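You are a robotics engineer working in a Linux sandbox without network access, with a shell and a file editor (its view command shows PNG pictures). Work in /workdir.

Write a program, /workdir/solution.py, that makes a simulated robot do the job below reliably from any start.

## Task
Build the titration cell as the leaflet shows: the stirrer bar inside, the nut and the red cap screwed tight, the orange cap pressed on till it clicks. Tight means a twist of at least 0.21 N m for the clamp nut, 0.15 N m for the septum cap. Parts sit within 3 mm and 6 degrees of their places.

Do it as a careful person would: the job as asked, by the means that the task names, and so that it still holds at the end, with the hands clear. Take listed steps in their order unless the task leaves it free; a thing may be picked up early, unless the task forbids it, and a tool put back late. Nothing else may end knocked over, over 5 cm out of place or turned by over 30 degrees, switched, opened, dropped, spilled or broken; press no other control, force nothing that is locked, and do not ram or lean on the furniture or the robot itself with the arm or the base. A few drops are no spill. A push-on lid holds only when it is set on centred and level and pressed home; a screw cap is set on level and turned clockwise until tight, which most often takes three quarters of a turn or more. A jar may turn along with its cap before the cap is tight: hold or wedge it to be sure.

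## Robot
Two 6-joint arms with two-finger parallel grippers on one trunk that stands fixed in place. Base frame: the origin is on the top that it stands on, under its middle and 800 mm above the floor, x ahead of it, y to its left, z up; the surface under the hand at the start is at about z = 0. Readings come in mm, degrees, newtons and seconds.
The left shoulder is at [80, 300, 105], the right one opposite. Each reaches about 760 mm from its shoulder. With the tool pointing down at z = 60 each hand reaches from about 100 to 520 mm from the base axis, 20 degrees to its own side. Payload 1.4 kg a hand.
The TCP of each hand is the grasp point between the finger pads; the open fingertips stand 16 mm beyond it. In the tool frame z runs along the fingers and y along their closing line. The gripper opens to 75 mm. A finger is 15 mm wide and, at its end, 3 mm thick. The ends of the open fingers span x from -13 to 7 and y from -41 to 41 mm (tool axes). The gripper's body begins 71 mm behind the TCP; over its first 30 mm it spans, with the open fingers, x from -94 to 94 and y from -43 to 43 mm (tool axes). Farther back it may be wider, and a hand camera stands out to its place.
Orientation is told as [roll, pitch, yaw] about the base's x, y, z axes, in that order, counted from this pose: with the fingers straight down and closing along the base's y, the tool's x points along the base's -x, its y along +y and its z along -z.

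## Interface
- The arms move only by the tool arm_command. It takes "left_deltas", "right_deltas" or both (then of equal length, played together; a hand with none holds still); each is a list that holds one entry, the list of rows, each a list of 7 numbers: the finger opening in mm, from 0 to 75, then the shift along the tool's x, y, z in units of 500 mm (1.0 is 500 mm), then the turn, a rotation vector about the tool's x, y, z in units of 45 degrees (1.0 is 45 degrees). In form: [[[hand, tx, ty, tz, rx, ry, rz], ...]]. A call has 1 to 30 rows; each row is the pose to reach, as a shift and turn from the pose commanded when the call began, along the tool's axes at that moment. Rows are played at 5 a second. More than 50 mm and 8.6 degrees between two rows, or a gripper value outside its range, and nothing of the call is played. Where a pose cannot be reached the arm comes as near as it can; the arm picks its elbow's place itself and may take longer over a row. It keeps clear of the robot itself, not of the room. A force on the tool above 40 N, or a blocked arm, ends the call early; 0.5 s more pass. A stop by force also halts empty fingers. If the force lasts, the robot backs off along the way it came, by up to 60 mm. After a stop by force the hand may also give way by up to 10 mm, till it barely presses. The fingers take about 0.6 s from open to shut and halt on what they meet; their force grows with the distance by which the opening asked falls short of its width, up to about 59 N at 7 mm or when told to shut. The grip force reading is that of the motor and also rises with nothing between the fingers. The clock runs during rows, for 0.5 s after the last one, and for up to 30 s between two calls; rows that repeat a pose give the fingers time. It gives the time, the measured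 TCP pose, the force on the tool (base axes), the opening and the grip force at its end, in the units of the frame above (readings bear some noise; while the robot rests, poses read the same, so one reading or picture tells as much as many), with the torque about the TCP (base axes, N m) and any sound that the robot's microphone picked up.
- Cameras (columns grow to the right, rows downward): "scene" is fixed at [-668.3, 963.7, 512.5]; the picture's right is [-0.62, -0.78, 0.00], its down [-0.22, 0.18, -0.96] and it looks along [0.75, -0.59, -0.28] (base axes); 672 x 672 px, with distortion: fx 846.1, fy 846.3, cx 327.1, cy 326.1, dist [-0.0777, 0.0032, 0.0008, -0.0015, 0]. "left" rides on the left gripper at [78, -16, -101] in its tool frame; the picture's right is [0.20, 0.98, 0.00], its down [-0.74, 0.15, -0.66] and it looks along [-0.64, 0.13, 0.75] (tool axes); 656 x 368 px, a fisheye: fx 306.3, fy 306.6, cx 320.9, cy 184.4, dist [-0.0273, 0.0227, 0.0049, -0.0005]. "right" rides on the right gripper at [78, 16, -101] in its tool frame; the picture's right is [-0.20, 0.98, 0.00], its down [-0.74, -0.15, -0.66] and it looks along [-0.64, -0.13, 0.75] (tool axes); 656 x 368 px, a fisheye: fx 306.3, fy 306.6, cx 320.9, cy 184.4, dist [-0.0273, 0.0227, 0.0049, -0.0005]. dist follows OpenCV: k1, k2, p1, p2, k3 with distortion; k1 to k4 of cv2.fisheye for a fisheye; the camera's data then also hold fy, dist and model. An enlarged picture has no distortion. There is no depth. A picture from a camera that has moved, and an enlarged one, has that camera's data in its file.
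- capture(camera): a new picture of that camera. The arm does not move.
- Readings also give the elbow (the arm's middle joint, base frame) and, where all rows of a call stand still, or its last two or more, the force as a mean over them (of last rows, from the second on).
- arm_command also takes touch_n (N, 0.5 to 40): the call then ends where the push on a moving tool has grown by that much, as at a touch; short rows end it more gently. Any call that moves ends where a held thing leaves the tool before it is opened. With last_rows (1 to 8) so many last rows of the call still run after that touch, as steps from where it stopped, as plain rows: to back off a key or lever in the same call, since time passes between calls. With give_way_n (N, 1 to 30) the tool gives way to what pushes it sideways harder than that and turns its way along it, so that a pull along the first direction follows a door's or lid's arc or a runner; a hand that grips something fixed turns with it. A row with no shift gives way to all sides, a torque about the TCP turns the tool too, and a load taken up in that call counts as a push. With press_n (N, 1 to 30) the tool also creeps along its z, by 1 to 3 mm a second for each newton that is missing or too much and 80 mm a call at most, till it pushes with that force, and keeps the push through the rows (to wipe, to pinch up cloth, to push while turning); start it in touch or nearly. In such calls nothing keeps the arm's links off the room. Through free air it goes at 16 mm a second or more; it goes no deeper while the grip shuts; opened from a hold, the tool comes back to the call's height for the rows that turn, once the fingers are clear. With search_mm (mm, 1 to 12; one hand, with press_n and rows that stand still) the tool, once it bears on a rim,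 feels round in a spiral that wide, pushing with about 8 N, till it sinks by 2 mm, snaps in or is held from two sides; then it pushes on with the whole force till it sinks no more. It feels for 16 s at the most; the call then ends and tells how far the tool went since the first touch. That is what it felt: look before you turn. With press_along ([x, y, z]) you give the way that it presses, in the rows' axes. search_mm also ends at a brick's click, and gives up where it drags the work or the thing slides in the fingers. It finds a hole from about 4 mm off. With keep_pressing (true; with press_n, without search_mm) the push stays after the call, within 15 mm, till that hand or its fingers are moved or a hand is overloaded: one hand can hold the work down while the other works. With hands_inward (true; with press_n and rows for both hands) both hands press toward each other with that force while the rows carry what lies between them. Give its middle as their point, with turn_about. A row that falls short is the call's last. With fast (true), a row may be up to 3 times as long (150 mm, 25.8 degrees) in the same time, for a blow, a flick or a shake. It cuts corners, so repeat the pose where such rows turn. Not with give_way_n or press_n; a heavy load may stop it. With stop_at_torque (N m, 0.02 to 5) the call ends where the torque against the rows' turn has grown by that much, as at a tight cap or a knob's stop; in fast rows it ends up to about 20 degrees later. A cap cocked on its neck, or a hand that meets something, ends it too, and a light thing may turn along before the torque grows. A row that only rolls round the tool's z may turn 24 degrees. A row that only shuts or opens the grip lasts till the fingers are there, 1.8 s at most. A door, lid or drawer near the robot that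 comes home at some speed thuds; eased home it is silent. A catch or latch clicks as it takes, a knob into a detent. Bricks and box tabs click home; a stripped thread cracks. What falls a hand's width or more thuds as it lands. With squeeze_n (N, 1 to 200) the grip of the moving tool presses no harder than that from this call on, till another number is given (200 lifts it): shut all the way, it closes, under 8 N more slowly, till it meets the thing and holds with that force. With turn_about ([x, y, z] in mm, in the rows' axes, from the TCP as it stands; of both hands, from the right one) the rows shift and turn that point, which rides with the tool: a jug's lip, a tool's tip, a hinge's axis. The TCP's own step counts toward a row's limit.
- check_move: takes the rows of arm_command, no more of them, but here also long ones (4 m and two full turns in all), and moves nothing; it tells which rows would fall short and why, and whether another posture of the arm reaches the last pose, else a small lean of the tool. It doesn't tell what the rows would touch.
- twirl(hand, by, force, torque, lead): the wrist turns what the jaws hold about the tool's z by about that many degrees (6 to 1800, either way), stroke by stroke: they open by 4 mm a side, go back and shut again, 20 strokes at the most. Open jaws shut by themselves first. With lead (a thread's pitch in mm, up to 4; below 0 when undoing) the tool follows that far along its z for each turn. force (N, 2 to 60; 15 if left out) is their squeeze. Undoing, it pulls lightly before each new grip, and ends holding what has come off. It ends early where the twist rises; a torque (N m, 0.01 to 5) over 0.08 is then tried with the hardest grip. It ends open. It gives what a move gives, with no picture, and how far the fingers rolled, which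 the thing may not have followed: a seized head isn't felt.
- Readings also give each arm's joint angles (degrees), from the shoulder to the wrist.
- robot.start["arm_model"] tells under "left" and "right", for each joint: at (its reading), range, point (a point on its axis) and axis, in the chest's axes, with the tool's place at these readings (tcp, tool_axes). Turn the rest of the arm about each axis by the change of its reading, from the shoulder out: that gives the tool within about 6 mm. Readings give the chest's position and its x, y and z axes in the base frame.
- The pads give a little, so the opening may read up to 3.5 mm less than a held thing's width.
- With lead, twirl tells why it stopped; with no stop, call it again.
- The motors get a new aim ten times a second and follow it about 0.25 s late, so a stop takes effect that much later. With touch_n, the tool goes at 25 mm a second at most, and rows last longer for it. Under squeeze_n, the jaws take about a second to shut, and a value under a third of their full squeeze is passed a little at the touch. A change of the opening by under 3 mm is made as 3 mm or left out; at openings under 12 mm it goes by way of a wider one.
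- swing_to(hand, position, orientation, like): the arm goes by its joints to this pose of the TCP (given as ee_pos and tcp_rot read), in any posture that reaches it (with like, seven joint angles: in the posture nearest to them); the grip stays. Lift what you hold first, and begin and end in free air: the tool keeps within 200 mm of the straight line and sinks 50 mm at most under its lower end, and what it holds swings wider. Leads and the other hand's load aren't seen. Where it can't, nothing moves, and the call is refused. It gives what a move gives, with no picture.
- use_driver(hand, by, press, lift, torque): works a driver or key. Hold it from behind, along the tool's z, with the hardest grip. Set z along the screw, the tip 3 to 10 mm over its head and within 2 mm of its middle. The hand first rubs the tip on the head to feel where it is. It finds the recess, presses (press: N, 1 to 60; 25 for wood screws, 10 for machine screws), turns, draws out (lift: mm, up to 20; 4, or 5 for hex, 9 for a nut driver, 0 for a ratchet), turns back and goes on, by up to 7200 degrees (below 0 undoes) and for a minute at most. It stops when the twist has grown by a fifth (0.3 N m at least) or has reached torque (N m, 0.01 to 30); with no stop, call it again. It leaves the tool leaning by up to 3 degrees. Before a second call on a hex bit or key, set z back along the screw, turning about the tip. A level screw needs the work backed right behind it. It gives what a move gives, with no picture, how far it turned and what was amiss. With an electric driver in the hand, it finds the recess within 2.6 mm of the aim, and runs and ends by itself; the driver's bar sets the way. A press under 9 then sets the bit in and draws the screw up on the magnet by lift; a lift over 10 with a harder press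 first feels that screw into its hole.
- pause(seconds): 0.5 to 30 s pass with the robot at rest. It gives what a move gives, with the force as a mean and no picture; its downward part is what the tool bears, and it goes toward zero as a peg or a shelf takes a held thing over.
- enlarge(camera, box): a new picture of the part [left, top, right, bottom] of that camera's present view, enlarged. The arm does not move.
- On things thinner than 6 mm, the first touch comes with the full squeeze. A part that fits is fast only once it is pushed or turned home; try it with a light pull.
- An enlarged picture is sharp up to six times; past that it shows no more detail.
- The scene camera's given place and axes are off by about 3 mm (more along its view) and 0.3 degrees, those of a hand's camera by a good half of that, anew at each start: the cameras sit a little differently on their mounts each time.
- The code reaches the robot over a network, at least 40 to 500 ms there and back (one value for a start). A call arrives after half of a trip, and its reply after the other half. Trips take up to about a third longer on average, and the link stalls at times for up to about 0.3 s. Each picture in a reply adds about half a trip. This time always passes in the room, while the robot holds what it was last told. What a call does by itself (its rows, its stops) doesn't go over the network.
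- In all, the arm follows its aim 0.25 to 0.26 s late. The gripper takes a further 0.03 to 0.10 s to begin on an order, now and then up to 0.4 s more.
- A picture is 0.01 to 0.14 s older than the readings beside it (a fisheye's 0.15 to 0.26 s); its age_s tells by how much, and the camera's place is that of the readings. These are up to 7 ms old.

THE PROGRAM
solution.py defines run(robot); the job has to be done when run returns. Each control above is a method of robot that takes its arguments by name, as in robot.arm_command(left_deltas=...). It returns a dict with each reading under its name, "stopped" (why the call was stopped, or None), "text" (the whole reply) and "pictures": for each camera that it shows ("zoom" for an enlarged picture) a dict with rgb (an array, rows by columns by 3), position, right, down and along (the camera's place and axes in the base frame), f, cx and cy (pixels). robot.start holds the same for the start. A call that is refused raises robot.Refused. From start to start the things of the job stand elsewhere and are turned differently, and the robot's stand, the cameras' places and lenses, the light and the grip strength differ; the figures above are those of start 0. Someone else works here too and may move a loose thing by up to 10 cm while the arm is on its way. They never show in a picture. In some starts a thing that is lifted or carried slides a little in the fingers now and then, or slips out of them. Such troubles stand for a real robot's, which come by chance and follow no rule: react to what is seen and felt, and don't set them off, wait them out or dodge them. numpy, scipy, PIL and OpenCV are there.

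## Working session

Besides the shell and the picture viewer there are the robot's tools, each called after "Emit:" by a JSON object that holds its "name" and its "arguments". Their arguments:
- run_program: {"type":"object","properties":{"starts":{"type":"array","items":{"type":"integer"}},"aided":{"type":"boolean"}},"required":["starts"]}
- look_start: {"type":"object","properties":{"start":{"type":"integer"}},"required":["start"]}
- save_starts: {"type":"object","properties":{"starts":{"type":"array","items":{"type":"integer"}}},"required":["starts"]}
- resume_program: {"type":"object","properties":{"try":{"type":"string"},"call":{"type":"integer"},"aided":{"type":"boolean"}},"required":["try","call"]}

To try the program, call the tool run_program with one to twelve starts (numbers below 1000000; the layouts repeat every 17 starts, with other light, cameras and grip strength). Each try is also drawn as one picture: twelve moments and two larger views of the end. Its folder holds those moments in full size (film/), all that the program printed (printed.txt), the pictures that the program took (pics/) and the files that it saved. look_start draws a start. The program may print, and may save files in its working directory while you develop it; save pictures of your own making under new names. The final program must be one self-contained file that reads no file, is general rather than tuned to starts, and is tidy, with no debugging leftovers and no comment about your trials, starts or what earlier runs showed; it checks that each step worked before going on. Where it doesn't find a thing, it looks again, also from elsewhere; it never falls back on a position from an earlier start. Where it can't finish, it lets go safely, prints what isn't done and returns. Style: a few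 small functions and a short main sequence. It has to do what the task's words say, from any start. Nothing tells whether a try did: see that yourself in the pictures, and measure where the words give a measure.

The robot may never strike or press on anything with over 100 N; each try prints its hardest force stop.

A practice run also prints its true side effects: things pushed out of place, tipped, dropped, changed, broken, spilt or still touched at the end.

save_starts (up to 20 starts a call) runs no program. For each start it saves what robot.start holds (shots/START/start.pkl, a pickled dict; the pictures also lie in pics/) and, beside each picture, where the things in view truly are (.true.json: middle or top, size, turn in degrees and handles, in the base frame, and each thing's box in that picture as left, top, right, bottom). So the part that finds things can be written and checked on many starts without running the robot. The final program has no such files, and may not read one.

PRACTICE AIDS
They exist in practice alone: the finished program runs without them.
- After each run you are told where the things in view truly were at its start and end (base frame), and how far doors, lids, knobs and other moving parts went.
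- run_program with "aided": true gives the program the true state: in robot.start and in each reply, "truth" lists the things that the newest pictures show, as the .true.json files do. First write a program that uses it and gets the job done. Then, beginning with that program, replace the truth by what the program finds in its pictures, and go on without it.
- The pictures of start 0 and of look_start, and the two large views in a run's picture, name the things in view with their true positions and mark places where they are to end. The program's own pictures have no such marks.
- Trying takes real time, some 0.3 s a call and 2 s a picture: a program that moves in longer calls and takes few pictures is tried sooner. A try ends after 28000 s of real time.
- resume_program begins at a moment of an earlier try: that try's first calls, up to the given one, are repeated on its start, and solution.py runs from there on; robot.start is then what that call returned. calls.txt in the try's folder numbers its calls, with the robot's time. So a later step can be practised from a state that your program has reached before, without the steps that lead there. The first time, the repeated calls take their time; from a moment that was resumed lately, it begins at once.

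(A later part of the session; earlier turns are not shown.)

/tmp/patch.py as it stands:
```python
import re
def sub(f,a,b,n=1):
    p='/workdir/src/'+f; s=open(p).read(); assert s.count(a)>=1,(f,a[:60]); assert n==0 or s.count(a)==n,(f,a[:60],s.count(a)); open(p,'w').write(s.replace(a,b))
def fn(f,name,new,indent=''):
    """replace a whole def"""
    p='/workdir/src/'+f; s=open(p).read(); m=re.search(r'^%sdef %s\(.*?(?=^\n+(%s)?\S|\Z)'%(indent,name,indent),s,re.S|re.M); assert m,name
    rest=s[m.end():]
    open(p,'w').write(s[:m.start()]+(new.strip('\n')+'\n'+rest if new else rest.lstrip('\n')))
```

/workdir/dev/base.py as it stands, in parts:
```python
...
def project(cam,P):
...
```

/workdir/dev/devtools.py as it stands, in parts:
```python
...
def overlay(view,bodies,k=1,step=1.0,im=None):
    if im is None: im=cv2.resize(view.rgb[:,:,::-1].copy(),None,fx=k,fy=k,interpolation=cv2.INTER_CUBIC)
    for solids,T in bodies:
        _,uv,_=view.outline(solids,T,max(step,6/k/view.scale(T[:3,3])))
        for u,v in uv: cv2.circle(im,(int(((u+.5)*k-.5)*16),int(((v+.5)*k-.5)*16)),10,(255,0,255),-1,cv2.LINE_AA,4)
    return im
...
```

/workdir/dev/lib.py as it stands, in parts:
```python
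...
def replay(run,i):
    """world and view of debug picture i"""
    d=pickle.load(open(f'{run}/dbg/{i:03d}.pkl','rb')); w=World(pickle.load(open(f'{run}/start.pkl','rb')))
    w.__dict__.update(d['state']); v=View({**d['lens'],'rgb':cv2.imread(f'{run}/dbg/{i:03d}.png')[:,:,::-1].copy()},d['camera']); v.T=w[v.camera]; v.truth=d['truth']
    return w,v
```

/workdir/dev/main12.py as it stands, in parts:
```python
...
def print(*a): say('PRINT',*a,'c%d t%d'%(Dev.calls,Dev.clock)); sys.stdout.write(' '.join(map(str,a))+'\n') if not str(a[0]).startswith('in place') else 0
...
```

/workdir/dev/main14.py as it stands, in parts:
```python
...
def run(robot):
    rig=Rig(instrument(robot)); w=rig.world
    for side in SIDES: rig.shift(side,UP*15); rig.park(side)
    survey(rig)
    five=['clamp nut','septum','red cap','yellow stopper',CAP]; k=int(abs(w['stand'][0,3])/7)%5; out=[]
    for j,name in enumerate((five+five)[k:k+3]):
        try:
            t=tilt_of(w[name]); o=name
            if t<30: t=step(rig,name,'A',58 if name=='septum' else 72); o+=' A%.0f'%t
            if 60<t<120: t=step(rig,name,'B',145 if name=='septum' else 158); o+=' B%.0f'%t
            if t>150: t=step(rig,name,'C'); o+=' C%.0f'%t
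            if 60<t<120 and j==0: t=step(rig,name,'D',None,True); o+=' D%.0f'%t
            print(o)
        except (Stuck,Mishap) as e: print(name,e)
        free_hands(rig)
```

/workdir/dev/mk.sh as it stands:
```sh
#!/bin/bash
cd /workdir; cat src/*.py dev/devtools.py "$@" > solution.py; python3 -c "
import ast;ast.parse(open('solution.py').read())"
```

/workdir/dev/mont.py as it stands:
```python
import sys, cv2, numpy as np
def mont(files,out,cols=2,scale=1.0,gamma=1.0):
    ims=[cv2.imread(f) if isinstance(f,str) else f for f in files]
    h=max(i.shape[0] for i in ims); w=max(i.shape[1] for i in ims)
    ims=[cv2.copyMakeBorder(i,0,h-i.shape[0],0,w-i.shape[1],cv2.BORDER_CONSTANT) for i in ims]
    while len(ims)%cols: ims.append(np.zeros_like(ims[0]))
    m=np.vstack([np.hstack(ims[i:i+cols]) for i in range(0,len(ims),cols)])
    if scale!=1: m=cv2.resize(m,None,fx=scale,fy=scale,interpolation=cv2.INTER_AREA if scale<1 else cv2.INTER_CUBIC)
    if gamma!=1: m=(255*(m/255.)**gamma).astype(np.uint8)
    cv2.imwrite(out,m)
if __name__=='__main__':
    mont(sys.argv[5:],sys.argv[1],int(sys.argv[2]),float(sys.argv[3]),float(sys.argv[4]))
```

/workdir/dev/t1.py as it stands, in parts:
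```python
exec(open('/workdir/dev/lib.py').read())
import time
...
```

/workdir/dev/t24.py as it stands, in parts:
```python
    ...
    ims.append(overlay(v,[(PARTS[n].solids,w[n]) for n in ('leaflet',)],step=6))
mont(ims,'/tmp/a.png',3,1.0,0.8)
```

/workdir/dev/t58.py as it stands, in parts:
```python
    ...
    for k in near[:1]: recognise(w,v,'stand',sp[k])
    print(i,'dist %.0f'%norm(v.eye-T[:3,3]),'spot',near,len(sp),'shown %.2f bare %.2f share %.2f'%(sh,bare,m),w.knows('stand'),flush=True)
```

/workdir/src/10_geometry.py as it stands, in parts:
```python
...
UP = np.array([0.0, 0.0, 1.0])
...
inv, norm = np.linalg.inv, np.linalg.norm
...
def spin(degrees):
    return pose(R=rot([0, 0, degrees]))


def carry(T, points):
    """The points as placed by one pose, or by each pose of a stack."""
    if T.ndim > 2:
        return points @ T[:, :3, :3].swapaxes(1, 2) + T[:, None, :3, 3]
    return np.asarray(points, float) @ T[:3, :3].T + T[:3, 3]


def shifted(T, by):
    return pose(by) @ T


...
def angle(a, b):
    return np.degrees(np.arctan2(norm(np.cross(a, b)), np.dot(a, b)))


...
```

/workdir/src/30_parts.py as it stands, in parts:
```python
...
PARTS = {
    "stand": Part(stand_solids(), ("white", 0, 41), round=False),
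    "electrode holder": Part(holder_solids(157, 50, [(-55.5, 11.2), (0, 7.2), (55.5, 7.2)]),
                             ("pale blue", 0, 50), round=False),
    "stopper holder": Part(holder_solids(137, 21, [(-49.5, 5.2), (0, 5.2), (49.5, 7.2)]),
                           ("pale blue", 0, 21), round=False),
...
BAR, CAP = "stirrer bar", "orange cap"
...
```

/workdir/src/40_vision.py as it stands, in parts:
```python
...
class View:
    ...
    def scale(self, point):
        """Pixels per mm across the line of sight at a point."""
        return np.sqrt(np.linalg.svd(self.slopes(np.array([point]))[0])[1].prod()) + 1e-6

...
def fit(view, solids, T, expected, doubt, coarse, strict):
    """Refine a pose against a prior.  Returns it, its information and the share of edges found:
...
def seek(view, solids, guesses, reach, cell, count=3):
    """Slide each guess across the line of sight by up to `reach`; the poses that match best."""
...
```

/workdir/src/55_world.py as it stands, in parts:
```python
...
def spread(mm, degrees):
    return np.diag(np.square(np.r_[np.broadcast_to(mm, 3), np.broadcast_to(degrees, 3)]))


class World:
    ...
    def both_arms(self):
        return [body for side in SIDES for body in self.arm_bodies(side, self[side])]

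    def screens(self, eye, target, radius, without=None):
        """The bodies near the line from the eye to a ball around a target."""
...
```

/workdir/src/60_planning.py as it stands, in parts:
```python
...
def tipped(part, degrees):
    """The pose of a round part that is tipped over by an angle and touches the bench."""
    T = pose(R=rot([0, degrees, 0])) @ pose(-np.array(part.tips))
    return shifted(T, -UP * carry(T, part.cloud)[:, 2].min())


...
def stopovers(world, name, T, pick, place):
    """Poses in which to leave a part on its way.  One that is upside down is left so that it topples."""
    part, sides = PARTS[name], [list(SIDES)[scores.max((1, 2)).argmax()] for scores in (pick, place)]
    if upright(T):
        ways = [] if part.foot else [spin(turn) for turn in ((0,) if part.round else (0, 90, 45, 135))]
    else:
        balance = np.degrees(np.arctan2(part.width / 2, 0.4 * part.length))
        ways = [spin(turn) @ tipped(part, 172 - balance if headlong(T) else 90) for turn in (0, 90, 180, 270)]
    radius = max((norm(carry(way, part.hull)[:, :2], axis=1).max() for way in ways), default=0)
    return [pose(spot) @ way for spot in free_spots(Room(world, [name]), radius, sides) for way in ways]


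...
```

```bash
cd /workdir && python3 - <<'PY'
exec(open('/workdir/dev/patch.py').read())
sub('60_planning.py','172 - balance','165 - balance')
s=open('dev/main14.py').read()
s=s.replace("five=['clamp nut','septum','red cap','yellow stopper',CAP]; k=int(abs(w['stand'][0,3])/7)%5","five=['clamp nut','septum',CAP]; k=int(abs(w['lid'][0,3])/7)%3")
open('dev/main14.py','w').write(s)
PY
dev/mk.sh dev/main12.py dev/main14.py; export OMP_NUM_THREADS=1; cat dev/main12.py dev/main14.py > /tmp/m14.py; (timeout 550 python3 dev/t64.py /tmp/m14.py 5 2>&1 | tail -3) & (timeout 550 python3 dev/t64.py /tmp/m14.py 9 2>&1 | tail -3); wait
```

```text
orange cap A90 B180 C90
A the clamp nut cannot be set down
clamp nut A0
septum A90 B90
B no hand gets at the orange cap
orange cap A90 B90
```

View /workdir/runs/034_start400/film.png

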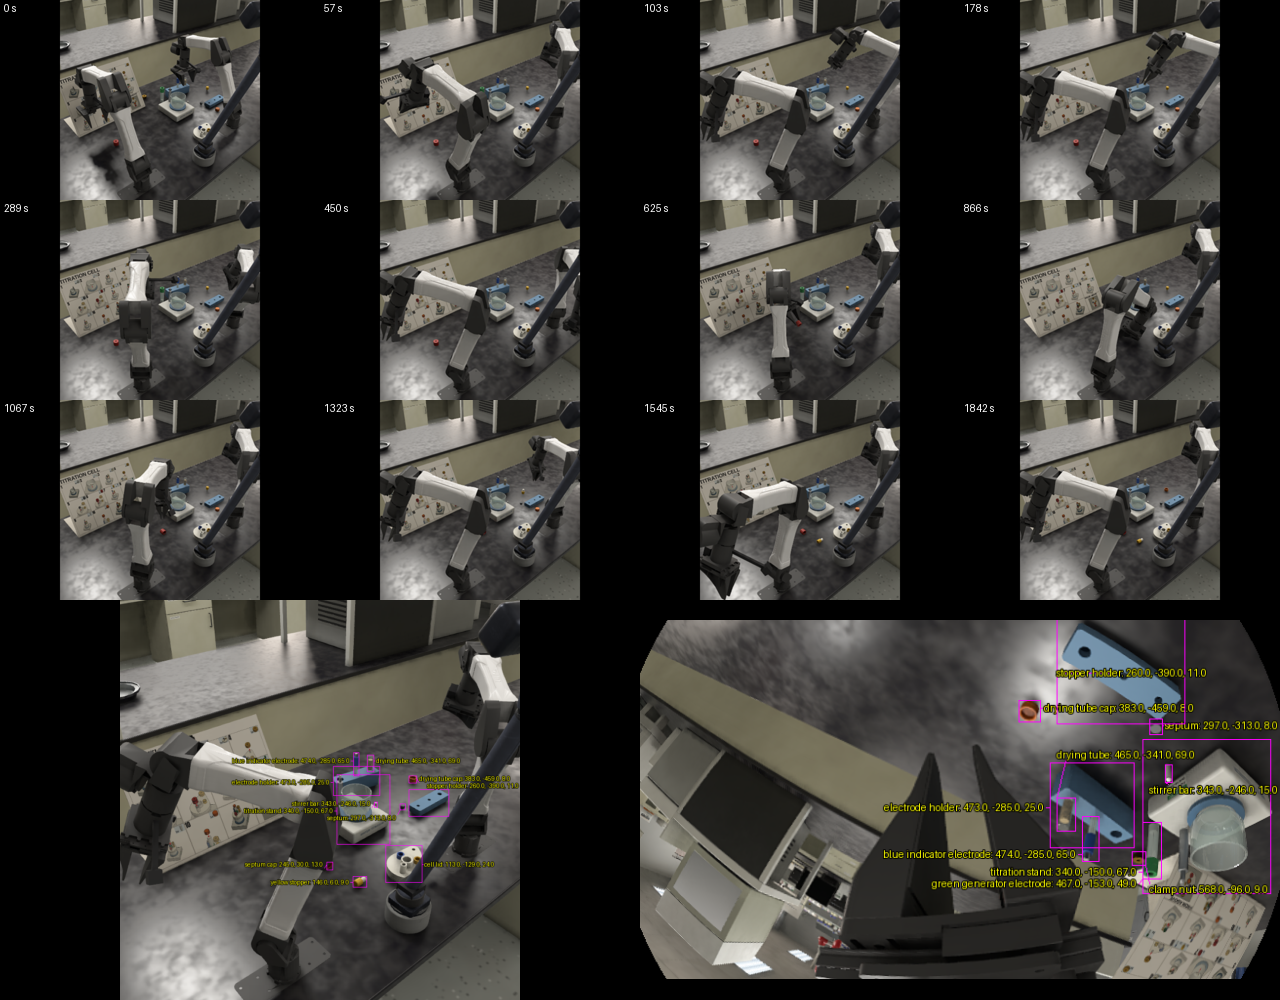

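Emit:
{"name": "run_program", "arguments": {"starts": [401,402,404,405,407,408], "aided": true}}

```text
start 401: the program ran to its end; ended at 2064 s after 883 calls; force stops 0; side effects: none; picture: runs/035_start401/film.png
truly, at the start (base frame, mm): titration stand middle [373.0, -35.0, 67.0], turned -29.0 degrees; cell lid middle [241.0, 205.0, 24.0], turned -33.0 degrees; stirrer bar middle [102.0, 103.0, 15.0], turned -40.0 degrees; septum middle [149.0, -310.0, 8.0], turned -60.0 degrees; blue indicator electrode middle [318.0, -258.0, 65.0], turned -104.0 degrees; green generator electrode middle [142.0, 71.0, 49.0], turned 34.0 degrees; drying tube middle [304.0, -312.0, 69.0], turned -104.0 degrees; clamp nut middle [232.0, 34.0, 9.0], turned 162.0 degrees; septum cap middle [276.0, 374.0, 11.0], turned 14.0 degrees; drying tube cap middle [234.0, 90.0, 8.0], turned -132.0 degrees; electrode holder middle [318.0, -258.0, 25.0], turned -104.0 degrees; leaflet middle [533.0, 329.0, 133.0], turned -90.0 degrees; stopper holder middle [210.0, -240.0, 11.0], turned -90.0 degrees
truly, at the end (base frame, mm): titration stand middle [373.0, -35.0, 67.0], turned -29.0 degrees; cell lid middle [241.0, 205.0, 24.0], turned -33.0 degrees; stirrer bar middle [102.0, 103.0, 15.0], turned -40.0 degrees; septum middle [324.0, -442.0, 7.0], turned 24.0 degrees; yellow stopper middle [193.0, -70.0, 16.0], turned 118.0 degrees; blue indicator electrode middle [318.0, -258.0, 65.0], turned -104.0 degrees; green generator electrode middle [142.0, 71.0, 49.0], turned 34.0 degrees; drying tube middle [304.0, -312.0, 69.0], turned -104.0 degrees; septum cap middle [276.0, 374.0, 11.0], turned 14.0 degrees; electrode holder middle [318.0, -258.0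, 25.0], turned -104.0 degrees; stopper holder middle [210.0, -240.0, 11.0], turned -90.0 degrees; leaflet middle [533.0, 329.0, 133.0], turned -90.0 degrees
orange cap A90 B180 C90 D90
B no hand gets at the clamp nut
clamp nut A90 B90
septum the septum is lost

start 402: the program ran to its end; ended at 2226 s after 827 calls; force stops 0; side effects: none; picture: runs/035_start402/film.png
truly, at the start (base frame, mm): titration stand middle [194.0, -93.0, 67.0], turned -78.0 degrees; cell lid middle [135.0, 100.0, 24.0], turned 6.0 degrees; stirrer bar middle [357.0, -451.0, 15.0], turned 150.0 degrees; septum middle [299.0, -494.0, 8.0], turned 65.0 degrees; yellow stopper middle [352.0, -90.0, 16.0], turned 129.0 degrees; blue indicator electrode middle [406.0, -329.0, 65.0], turned -84.0 degrees; green generator electrode middle [333.0, 9.0, 49.0], turned -91.0 degrees; drying tube middle [412.0, -384.0, 69.0], turned -84.0 degrees; clamp nut middle [284.0, 76.0, 9.0], turned -75.0 degrees; septum cap middle [398.0, -144.0, 11.0], turned -2.0 degrees; drying tube cap middle [345.0, -171.0, 8.0], turned 96.0 degrees; leaflet middle [508.0, 224.0, 133.0], turned -88.0 degrees; stopper holder middle [210.0, -340.0, 11.0], turned -90.0 degrees; electrode holder middle [406.0, -329.0, 25.0], turned -84.0 degrees
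truly, at the end (base frame, mm): titration stand middle [194.0, -93.0, 67.0], turned -78.0 degrees; cell lid middle [135.0, 100.0, 24.0], turned 6.0 degrees; stirrer bar middle [357.0, -451.0, 15.0], turned 150.0 degrees; septum middle [288.0, -396.0, 8.0], turned 57.0 degrees; yellow stopper middle [352.0, -90.0, 16.0], turned 129.0 degrees; blue indicator electrode middle [406.0, -329.0, 65.0], turned -84.0 degrees; green generator electrode middle [333.0, 9.0, 49.0], turned -91.0 degrees; drying tube middle [412.0, -384.0, 69.0], turned -84.0 degrees; clamp nut middle [304.0, 124.0, 14.0], turned -178.0 degrees; septum cap middle [398.0, -144.0, 11.0], turned -2.0 degrees; drying tube cap middle [306.0, -378.0, 12.0], turned -179.0 degrees; stopper holder middle [210.0, -340.0, 11.0], turned -90.0 degrees; electrode holder middle [406.0, -329.0, 25.0], turned -84.0 degrees; leaflet middle [508.0, 224.0, 133.0], turned -88.0 degrees
septum the septum is lost
orange cap A180 C90
B the clamp nut cannot be set down
clamp nut A90 B90

start 404: the program ran to its end; ended at 2150 s after 906 calls; force stops 0; side effects: none; picture: runs/035_start404/film.png
truly, at the start (base frame, mm): titration stand middle [327.0, -81.0, 67.0], turned -19.0 degrees; cell lid middle [152.0, 135.0, 24.0], turned 50.0 degrees; stirrer bar middle [296.0, -345.0, 15.0], turned -105.0 degrees; septum middle [299.0, -290.0, 8.0], turned 36.0 degrees; yellow stopper middle [517.0, -480.0, 16.0], turned 116.0 degrees; blue indicator electrode middle [468.0, -358.0, 65.0], turned -67.0 degrees; green generator electrode middle [123.0, -171.0, 49.0], turned -58.0 degrees; drying tube middle [490.0, -409.0, 69.0], turned -67.0 degrees; clamp nut middle [392.0, 67.0, 9.0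], turned 37.0 degrees; septum cap middle [289.0, 51.0, 11.0], turned -93.0 degrees; drying tube cap middle [355.0, -285.0, 8.0], turned -78.0 degrees; stopper holder middle [260.0, -390.0, 11.0], turned -90.0 degrees; leaflet middle [569.0, 121.0, 133.0], turned -90.0 degrees; electrode holder middle [468.0, -358.0, 25.0], turned -67.0 degrees
truly, at the end (base frame, mm): titration stand middle [327.0, -81.0, 67.0], turned -19.0 degrees; cell lid middle [152.0, 135.0, 24.0], turned 50.0 degrees; stirrer bar middle [296.0, -345.0, 15.0], turned -105.0 degrees; septum middle [159.0, -39.0, 7.0], turned 74.0 degrees; yellow stopper middle [517.0, -480.0, 16.0], turned 116.0 degrees; blue indicator electrode middle [468.0, -358.0, 65.0], turned -67.0 degrees; green generator electrode middle [123.0, -171.0, 49.0], turned -58.0 degrees; drying tube middle [490.0, -409.0, 69.0], turned -67.0 degrees; clamp nut middle [379.0, 299.0, 14.0], turned 90.0 degrees; septum cap middle [289.0, 51.0, 11.0], turned -93.0 degrees; drying tube cap middle [386.0, -411.0, 8.0], turned 12.0 degrees; stopper holder middle [260.0, -390.0, 11.0], turned -90.0 degrees; electrode holder middle [468.0, -358.0, 25.0], turned -67.0 degrees
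clamp nut A90 B180 C90 D90
septum the septum is lost
orange cap A180 C180

start 405: the program ran to its end; ended at 1646 s after 693 calls; force stops 0; side effects: none; picture: runs/035_start405/film.png
truly, at the start (base frame, mm): titration stand middle [437.0, 98.0, 67.0], turned 87.0 degrees; cell lid middle [220.0, 379.0, 24.0], turned 22.0 degrees; stirrer bar middle [307.0, -114.0, 15.0], turned 164.0 degrees; septum middle [460.0, -73.0, 8.0], turned 22.0 degrees; yellow stopper middle [378.0, -190.0, 16.0], turned 9.0 degrees; blue indicator electrode middle [386.0, -74.0, 65.0], turned -102.0 degrees; green generator electrode middle [326.0, -207.0, 49.0], turned -21.0 degrees; drying tube middle [374.0, -129.0, 69.0], turned -102.0 degrees; clamp nut middle [367.0, 435.0, 9.0], turned 111.0 degrees; septum cap middle [370.0, 232.0, 11.0], turned -39.0 degrees; drying tube cap middle [285.0, 94.0, 8.0], turned -75.0 degrees; leaflet middle [542.0, 485.0, 133.0], turned -95.0 degrees; electrode holder middle [386.0, -74.0, 25.0], turned -102.0 degrees; stopper holder middle [260.0, -90.0, 11.0], turned -90.0 degrees
truly, at the end (base frame, mm): titration stand middle [437.0, 98.0, 67.0], turned 87.0 degrees; cell lid middle [220.0, 379.0, 24.0], turned 22.0 degrees; stirrer bar middle [307.0, -114.0, 15.0], turned 164.0 degrees; septum middle [350.0, -330.0, 7.0], turned -160.0 degrees; yellow stopper middle [378.0, -190.0, 16.0], turned 9.0 degrees; blue indicator electrode middle [386.0, -74.0, 65.0], turned -102.0 degrees; green generator electrode middle [326.0, -207.0, 49.0], turned -21.0 degrees; drying tube middle [374.0, -129.0, 69.0], turned -102.0 degrees; clamp nut middle [297.0, 417.0, 9.0], turned 109.0 degrees; septum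 cap middle [370.0, 232.0, 11.0], turned -39.0 degrees; drying tube cap middle [264.0, 76.0, 12.0], turned -91.0 degrees; leaflet middle [542.0, 485.0, 133.0], turned -95.0 degrees
septum the septum is lost
orange cap A180 C90
A the clamp nut is not where it was
clamp nut A0

start 407: the program ran to its end; ended at 1828 s after 717 calls; force stops 0; side effects: none; picture: runs/035_start407/film.png
truly, at the start (base frame, mm): titration stand middle [291.0, 29.0, 67.0], turned -83.0 degrees; cell lid middle [138.0, 447.0, 24.0], turned 47.0 degrees; stirrer bar middle [412.0, -124.0, 15.0], turned -92.0 degrees; septum middle [442.0, -31.0, 8.0], turned -141.0 degrees; yellow stopper middle [414.0, -362.0, 16.0], turned 128.0 degrees; blue indicator electrode middle [468.0, -190.0, 65.0], turned -101.0 degrees; drying tube middle [457.0, -245.0, 69.0], turned -101.0 degrees; clamp nut middle [318.0, 158.0, 9.0], turned -3.0 degrees; septum cap middle [340.0, 387.0, 11.0], turned -144.0 degrees; drying tube cap middle [285.0, 345.0, 8.0], turned -146.0 degrees; electrode holder middle [468.0, -190.0, 25.0], turned -101.0 degrees; leaflet middle [583.0, 323.0, 133.0], turned -90.0 degrees; stopper holder middle [260.0, -190.0, 11.0], turned -90.0 degrees
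truly, at the end (base frame, mm): titration stand middle [291.0, 29.0, 67.0], turned -83.0 degrees; cell lid middle [138.0, 447.0, 24.0], turned 47.0 degrees; stirrer bar middle [412.0, -124.0, 15.0], turned -92.0 degrees; septum middle [303.0, -442.0, 7.0], turned 130.0 degrees; yellow stopper middle [414.0, -362.0, 16.0], turned 128.0 degrees; blue indicator electrode middle [468.0, -190.0, 65.0], turned -101.0 degrees; green generator electrode middle [121.0, -184.0, 49.0], turned -155.0 degrees; drying tube middle [457.0, -245.0, 69.0], turned -101.0 degrees; clamp nut middle [274.0, 199.0, 14.0], turned 180.0 degrees; septum cap middle [340.0, 387.0, 11.0], turned -144.0 degrees; drying tube cap middle [357.0, 275.0, 13.0], turned -90.0 degrees; stopper holder middle [260.0, -190.0, 11.0], turned -90.0 degrees; leaflet middle [583.0, 323.0, 133.0], turned -90.0 degrees
septum the septum is lost
orange cap A180 C92
B no hand gets at the clamp nut
clamp nut A90 B90

start 408: the program ran to its end; ended at 2018 s after 838 calls; force stops 0; side effects: none; picture: runs/035_start408/film.png
truly, at the start (base frame, mm): titration stand middle [320.0, 26.0, 67.0], turned 175.0 degrees; cell lid middle [239.0, 266.0, 24.0], turned 118.0 degrees; stirrer bar middle [191.0, 136.0, 15.0], turned -168.0 degrees; septum middle [388.0, -332.0, 8.0], turned -74.0 degrees; yellow stopper middle [517.0, -110.0, 16.0], turned -107.0 degrees; blue indicator electrode middle [352.0, -202.0, 65.0], turned -87.0 degrees; green generator electrode middle [468.0, 102.0, 49.0], turned -169.0 degrees; drying tube middle [355.0, -258.0, 69.0], turned -87.0 degrees; clamp nut middle [182.0, 448.0, 9.0], turned 175.0 degrees; septum cap middle [315.0, 411.0, 11.0],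 turned 129.0 degrees; drying tube cap middle [196.0, -39.0, 8.0], turned -54.0 degrees; electrode holder middle [352.0, -202.0, 25.0], turned -87.0 degrees; leaflet middle [565.0, 360.0, 133.0], turned -86.0 degrees; stopper holder middle [260.0, -190.0, 11.0], turned -90.0 degrees
truly, at the end (base frame, mm): titration stand middle [320.0, 26.0, 67.0], turned 175.0 degrees; cell lid middle [239.0, 266.0, 24.0], turned 118.0 degrees; stirrer bar middle [191.0, 136.0, 15.0], turned -168.0 degrees; septum middle [344.0, -398.0, 7.0], turned -110.0 degrees; yellow stopper middle [517.0, -110.0, 16.0], turned -107.0 degrees; blue indicator electrode middle [352.0, -202.0, 65.0], turned -87.0 degrees; green generator electrode middle [468.0, 102.0, 49.0], turned -169.0 degrees; drying tube middle [355.0, -258.0, 69.0], turned -87.0 degrees; clamp nut middle [149.0, 34.0, 14.0], turned -177.0 degrees; septum cap middle [315.0, 411.0, 11.0], turned 129.0 degrees; drying tube cap middle [102.0, -137.0, 8.0], turned -18.0 degrees; electrode holder middle [352.0, -202.0, 25.0], turned -87.0 degrees; stopper holder middle [260.0, -190.0, 11.0], turned -90.0 degrees; leaflet middle [565.0, 360.0, 133.0], turned -86.0 degrees
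D the orange cap slipped out of the fingers
orange cap A180 C90 D180
A the clamp nut slipped out of the fingers
clamp nut A180 C90
septum the septum is lost
```

```bash
cd /workdir; for r in runs/035_*; do echo "=== $r"; grep -v '^  p' $r/log.txt | grep -v '^inspect\|^   ?\|FOUND' | cut -c1-175 | grep -v '^refound' | grep -E 'septum|STATE|ENDS|PRINT|CORRECT' | head -40; done
```

```text
=== runs/035_start401
SURVEY 234 calls 87 pics 564s common [2. 3. 0.] sta:2 ele:7 sto:7 lea:8 sti:4 lid:6 cla:1 BAD:septum[ 8. -6.  0.]/0 BAD:red cap[-11.   1.  -0.]/0 yel:3 blu:7 gre:4 BAD:drying 
ENDS orange cap from p97 first tilt 89 true 90
STATE A orange cap est tilt 88 [344.5 452.6  11.8] true tilt 90 [358.0, 447.0, 12.0] yaw -1.0 axis 91 p100 c297 t707
ENDS orange cap from p110 first tilt 180 true 180
STATE B orange cap est tilt 179 [340.8 450.5   7.9] true tilt 180 [354.0, 445.0, 8.0] yaw -27.0 axis 135 p113 c352 t814
ENDS orange cap from p123 first tilt 91 true 90
STATE C orange cap est tilt 91 [344.6 440.5  11.6] true tilt 90 [356.0, 435.0, 13.0] yaw -88.0 axis 3 p126 c410 t928
ENDS orange cap from p136 first tilt 91 true 90
STATE D orange cap est tilt 91 [341.5 440.1  11.6] true tilt 90 [354.0, 434.0, 12.0] yaw -90.0 axis 1 p139 c468 t1042
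PRINT orange cap A90 B180 C90 D90 c468 t1042
ENDS clamp nut from p151 first tilt 89 true 90
STATE A clamp nut est tilt 90 [334.7 322.9  13.3] true tilt 90 [343.0, 317.0, 14.0] yaw -92.0 axis 179 p154 c541 t1197
PRINT B no hand gets at the clamp nut c541 t1197
ENDS clamp nut from p163 first tilt 89 true 90
STATE B clamp nut est tilt 90 [335.3 322.9  13.3] true tilt 90 [343.0, 317.0, 14.0] yaw -92.0 axis 180 p166 c580 t1298
PRINT clamp nut A90 B90 c580 t1298
let go septum None c625
  i176 septum no [ 342. -442.   11.] [324.0, -442.0, 7.0]
  i178 septum no [ 322. -428.   11.] [324.0, -442.0, 7.0]
  i179 septum no [ 338. -448.   11.] [324.0, -442.0, 7.0]
  i184 septum no [ 340. -440.   11.] [324.0, -442.0, 7.0]
  i186 septum no [ 328. -430.   11.] [324.0, -442.0, 7.0]
  i247 septum no [ 326. -426.   11.] [324.0, -442.0, 7.0]
  i300 septum no [ 328. -442.   11.] [324.0, -442.0, 7.0]
PRINT septum the septum is lost c878 t2048
=== runs/035_start402
let go septum None c279
  i113 septum no [ 298. -380.   11.] [305.0, -380.0, 7.0]
  i117 septum no [ 298. -382.   11.] [305.0, -380.0, 7.0]
  i123 septum no [ 300. -384.   11.] [305.0, -380.0, 7.0]
  i133 septum no [ 300. -382.   11.] [305.0, -380.0, 7.0]
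  i137 septum no [ 282. -386.   11.] [305.0, -380.0, 7.0]
  i141 septum no [ 296. -382.   11.] [305.0, -380.0, 7.0]
  i190 septum no [ 304. -368.   11.] [305.0, -380.0, 7.0]
  i196 septum no [ 282. -388.   11.] [305.0, -380.0, 7.0]
PRINT septum the septum is lost c522 t1415
ENDS orange cap from p243 first tilt 180 true 180
STATE A orange cap est tilt 180 [ 303.6 -369.5    8.2] true tilt 180 [312.0, -366.0, 8.0] yaw 149.0 axis -139 p246 c589 t1614
ENDS orange cap from p255 first tilt 88 true 90
STATE C orange cap est tilt 89 [ 299.1 -381.5   11.1] true tilt 90 [306.0, -378.0, 12.0] yaw -179.0 axis -90 p258 c640 t1773
PRINT orange cap A180 C90 c640 t1773
ENDS clamp nut from p268 first tilt 90 true 90
STATE A clamp nut est tilt 89 [300.3 124.   13.3] true tilt 90 [304.0, 124.0, 14.0] yaw -178.0 axis 91 p271 c701 t1932
PRINT B the clamp nut cannot be set down c767 t2021
ENDS clamp nut from p283 first tilt 90 true 90
STATE B clamp nut est tilt 89 [300.8 123.8  13.4] true tilt 90 [304.0, 124.0, 14.0] yaw -178.0 axis 91 p286 c822 t2210
PRINT clamp nut A90 B90 c822 t2210
=== runs/035_start404
ENDS clamp nut from p113 first tilt 90 true 90
STATE A clamp nut est tilt 90 [362.7 309.1  13.9] true tilt 90 [376.0, 308.0, 14.0] yaw 177.0 axis 86 p116 c305 t679
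ENDS clamp nut from p128 first tilt 180 true 180
STATE B clamp nut est tilt 180 [362.2 301.7   8.3] true tilt 180 [375.0, 300.0, 9.0] yaw 179.0 axis 114 p131 c370 t810
ENDS clamp nut from p141 first tilt 90 true 90
STATE C clamp nut est tilt 90 [365.4 296.5  13.3] true tilt 90 [378.0, 295.0, 14.0] yaw 89.0 axis -1 p144 c426 t930
ENDS clamp nut from p154 first tilt 90 true 90
STATE D clamp nut est tilt 90 [365.9 300.   13.4] true tilt 90 [379.0, 299.0, 14.0] yaw 90.0 axis -0 p157 c480 t1029
PRINT clamp nut A90 B180 C90 D90 c480 t1029
let go septum None c526
  i165 septum no [146. -38.  11.] [159.0, -39.0, 7.0]
  i169 septum no [146. -38.  11.] [159.0, -39.0, 7.0]
  i181 septum no [144. -38.  11.] [159.0, -39.0, 7.0]
  i185 septum no [144. -38.  11.] [159.0, -39.0, 7.0]
  i193 septum no [140. -34.  11.] [159.0, -39.0, 7.0]
  i197 septum no [144. -38.  11.] [159.0, -39.0, 7.0]
  i221 septum no [144. -38.  11.] [159.0, -39.0, 7.0]
  i245 septum no [144. -36.  11.] [159.0, -39.0, 7.0]
  i265 septum no [142. -38.  11.] [159.0, -39.0, 7.0]
  i277 septum no [142. -42.  11.] [159.0, -39.0, 7.0]
PRINT septum the septum is lost c776 t1810
ENDS orange cap from p305 first tilt 180 true 180
STATE A orange cap est tilt 179 [ 364.  -474.2    8.8] true tilt 180 [385.0, -468.0, 8.0] yaw 179.0 axis -115 p308 c836 t1980
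ENDS orange cap from p318 first tilt 180 true 180
STATE C orange cap est tilt 179 [ 365.2 -416.2    8.3] true tilt 180 [386.0, -411.0, 8.0] yaw 12.0 axis -125 p321 c901 t2138
PRINT orange cap A180 C180 c901 t2138
=== runs/035_start405
let go septum None c257
  i84 septum no [ 352. -322.   11.] [350.0, -330.0, 7.0]
  i88 septum no [ 346. -320.   11.] [350.0, -330.0, 7.0]
  i93 septum no [ 356. -310.   11.] [350.0, -330.0, 7.0]
  i97 septum no [ 364. -324.   11.] [350.0, -330.0, 7.0]
  i101 septum no [ 366. -324.   11.] [350.0, -330.0, 7.0]
  i145 septum no [ 334. -330.   11.] [350.0, -330.0, 7.0]
  i146 septum no [ 358. -326.   11.] [350.0, -330.0, 7.0]
  i181 septum no [ 364. -322.   11.] [350.0, -330.0, 7.0]
PRINT septum the septum is lost c510 t1162
ENDS orange cap from p221 first tilt 180 true 180
STATE A orange cap est tilt 180 [234.5 132.3   8.3] true tilt 180 [236.0, 124.0, 8.0] yaw 47.0 axis -167 p224 c568 t1299
ENDS orange cap from p234 first tilt 90 true 90
STATE C orange cap est tilt 90 [265.4  84.1  11.9] true tilt 90 [264.0, 76.0, 12.0] yaw -91.0 axis 1 p237 c628 t1433
PRINT orange cap A180 C90 c628 t1433
PRINT A the clamp nut is not where it was c644 t1471
ENDS clamp nut from p248 first tilt 0 true 0
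STATE A clamp nut est tilt 1 [288.9 429.8   8.5] true tilt 0 [297.0, 417.0, 9.0] yaw 109.0 axis -30 p251 c688 t1633
PRINT clamp nut A0 c688 t1633
=== runs/035_start407
let go septum None c258
  i88 septum no [ 326. -440.   11.] [303.0, -442.0, 7.0]
  i92 septum no [ 318. -424.   11.] [303.0, -442.0, 7.0]
  i96 septum no [ 310. -444.   11.] [303.0, -442.0, 7.0]
  i99 septum no [ 306. -438.   11.] [303.0, -442.0, 7.0]
  i103 septum no [ 324. -444.   11.] [303.0, -442.0, 7.0]
  i155 septum no [ 318. -428.   11.] [303.0, -442.0, 7.0]
  i170 septum no [ 326. -440.   11.] [303.0, -442.0, 7.0]
  i207 septum no [ 318. -420.   11.] [303.0, -442.0, 7.0]
  i212 septum no [ 328. -438.   11.] [303.0, -442.0, 7.0]
PRINT septum the septum is lost c507 t1265
ENDS orange cap from p222 first tilt 180 true 180
STATE A orange cap est tilt 180 [349.4 285.3   7.7] true tilt 180 [343.0, 279.0, 8.0] yaw -147.0 axis 148 p225 c567 t1410
ENDS orange cap from p234 first tilt 93 true 92
STATE C orange cap est tilt 93 [364.6 282.3  11. ] true tilt 92 [357.0, 275.0, 13.0] yaw -90.0 axis -1 p237 c619 t1532
PRINT orange cap A180 C92 c619 t1532
ENDS clamp nut from p247 first tilt 90 true 90
STATE A clamp nut est tilt 90 [277.  203.5  13.2] true tilt 90 [274.0, 199.0, 14.0] yaw 180.0 axis 91 p250 c672 t1669
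PRINT B no hand gets at the clamp nut c672 t1669
ENDS clamp nut from p258 first tilt 90 true 90
STATE B clamp nut est tilt 89 [283.2 203.7  14.3] true tilt 90 [274.0, 199.0, 14.0] yaw 180.0 axis 91 p261 c712 t1812
PRINT clamp nut A90 B90 c712 t1812
=== runs/035_start408
ENDS orange cap from p109 first tilt 180 true 180
STATE A orange cap est tilt 180 [379.6 222.1   7.8] true tilt 180 [385.0, 221.0, 8.0] yaw -105.0 axis 134 p112 c309 t717
ENDS orange cap from p122 first tilt 89 true 90
STATE C orange cap est tilt 89 [137.4  10.4  12.6] true tilt 90 [140.0, 13.0, 13.0] yaw 0.0 axis -90 p125 c366 t828
PRINT D the orange cap slipped out of the fingers c383 t855
ENDS orange cap from p137 first tilt 180 true 180
STATE D orange cap est tilt 179 [  99.4 -139.5    9.4] true tilt 180 [102.0, -137.0, 8.0] yaw -18.0 axis -162 p140 c428 t1006
PRINT orange cap A180 C90 D180 c428 t1006
PRINT A the clamp nut slipped out of the fingers c457 t1064
ENDS clamp nut from p152 first tilt 180 true 180
STATE A clamp nut est tilt 179 [271.1 425.8   8.4] true tilt 180 [277.0, 424.0, 9.0] yaw -34.0 axis 128 p155 c495 t1166
ENDS clamp nut from p165 first tilt 90 true 90
STATE C clamp nut est tilt 89 [148.3  31.8  14.7] true tilt 90 [149.0, 34.0, 14.0] yaw -177.0 axis -87 p168 c545 t1284
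PRINT clamp nut A180 C90 c545 t1284
let go septum None c589
  i176 septum no [ 344. -400.   11.] [344.0, -398.0, 7.0]
  i180 septum no [ 340. -384.   11.] [344.0, -398.0, 7.0]
  i184 septum no [ 348. -396.   11.] [344.0, -398.0, 7.0]
  i190 septum no [ 346. -400.   11.] [344.0, -398.0, 7.0]
  i192 septum no [ 344. -398.   11.] [344.0, -398.0, 7.0]
  i196 septum no [ 340. -388.   11.] [344.0, -398.0, 7.0]
  i217 septum no [ 334. -396.   11.] [344.0, -398.0, 7.0]
  i219 septum no [ 342. -390.   11.] [344.0, -398.0, 7.0]
  i231 septum no [ 324. -396.   11.] [344.0, -398.0, 7.0]
  i246 septum no [ 330. -398.   11.] [344.0, -398.0, 7.0]
  i266 septum no [ 334. -380.   11.] [344.0, -398.0, 7.0]
  i274 septum no [ 336. -390.   11.] [344.0, -398.0, 7.0]
  i285 septum no [ 322. -398.   11.] [344.0, -398.0, 7.0]
  i296 septum no [ 348. -400.   11.] [344.0, -398.0, 7.0]
PRINT septum the septum is lost c833 t2002
```

```bash
cd /workdir && cat > dev/t66.py <<'PY'
"""lying septum: best fit on the pictures where it was refused"""
exec(open('/workdir/dev/lib.py').read())
import re
part=PARTS['septum']; tiles=[]; items=[]
for run in sorted(glob.glob('runs/035_*')):
    ids=[int(m) for m in re.findall(r'i(\d+) septum no',open(run+'/log.txt').read())][:4]
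    for i in ids:
        w,v=replay(run,i); t=v.truth.get('septum')
        if not t or t['tilt']==0: continue
        c=np.array(t['centre']); v.screens=w.screens(v.eye,c,30)+w.both_arms()
        g=[shifted(T,c-carry(T,part.middle)) for a in range(0,360,15) for T in [spin(a)@tipped(part,t['tilt'])]]
        best=(0,None)
        for S in seek(v,part.solids,g,28,.5,6):
            F,H,sh=fit(v,part.solids,S,S,spread(5,(5,5,10)),1.4,True)
            if sh>best[0]: best=(sh,F)
        T=best[1]; print(run[-3:],i,'tilt',t['tilt'],'dist %.0f'%norm(v.eye-c),'px/mm %.1f'%v.scale(c),'share %.2f'%best[0],'fit tilt %.0f'%angle(T[:3,2],UP),flush=True)
        u=v.project(carry(T,part.middle)); r=int(16*v.scale(T[:3,3])); k=200/(2*r); 
        for im in (overlay(v,[],k=k),overlay(v,[(part.solids,T)],k=k)):
            x,y=(u*k).astype(int); tiles.append(np.pad(im,((100,100),(100,100),(0,0)))[y:y+200,x:x+200])
        items.append((run,i,T))
pickle.dump(items,open('/tmp/sept.pkl','wb'))
tiles=[t if t.shape==(200,200,3) else np.zeros((200,200,3),np.uint8) for t in tiles]; tiles+=[tiles[0]*0]*(-len(tiles)%8)
cv2.imwrite('/tmp/a.png',np.uint8((np.vstack([np.hstack(tiles[k:k+8]) for k in range(0,len(tiles),8)])/255)**.7*255))
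PY
OMP_NUM_THREADS=1 python3 dev/t66.py
```

```text
401 176 tilt 58 dist 298 px/mm 5.8 share 0.76 fit tilt 57
401 178 tilt 58 dist 369 px/mm 4.7 share 0.82 fit tilt 57
401 179 tilt 58 dist 369 px/mm 4.8 share 0.80 fit tilt 57
401 184 tilt 58 dist 283 px/mm 5.8 share 0.76 fit tilt 57
402 113 tilt 58 dist 276 px/mm 6.3 share 0.77 fit tilt 58
402 117 tilt 58 dist 394 px/mm 3.7 share 0.72 fit tilt 58
402 123 tilt 58 dist 331 px/mm 5.0 share 0.75 fit tilt 58
402 133 tilt 58 dist 348 px/mm 4.7 share 0.77 fit tilt 58
404 165 tilt 58 dist 304 px/mm 5.5 share 0.69 fit tilt 58
404 169 tilt 58 dist 371 px/mm 4.6 share 0.57 fit tilt 57
404 181 tilt 58 dist 353 px/mm 4.2 share 0.52 fit tilt 58
404 185 tilt 58 dist 486 px/mm 3.3 share 0.61 fit tilt 59
405 84 tilt 58 dist 299 px/mm 5.6 share 0.81 fit tilt 57
405 88 tilt 58 dist 376 px/mm 4.7 share 0.82 fit tilt 57
405 93 tilt 58 dist 386 px/mm 4.5 share 0.70 fit tilt 58
405 97 tilt 58 dist 310 px/mm 5.6 share 0.76 fit tilt 58
407 88 tilt 58 dist 295 px/mm 5.8 share 0.66 fit tilt 59
407 92 tilt 58 dist 458 px/mm 3.4 share 0.69 fit tilt 59
407 96 tilt 58 dist 324 px/mm 5.1 share 0.36 fit tilt 63
407 99 tilt 58 dist 477 px/mm 1.4 share 0.53 fit tilt 60
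408 176 tilt 58 dist 307 px/mm 5.5 share 0.68 fit tilt 60
408 180 tilt 58 dist 420 px/mm 3.8 share 0.77 fit tilt 58
408 184 tilt 58 dist 337 px/mm 4.9 share 0.64 fit tilt 58
408 190 tilt 58 dist 308 px/mm 4.9 share 0.69 fit tilt 58
```

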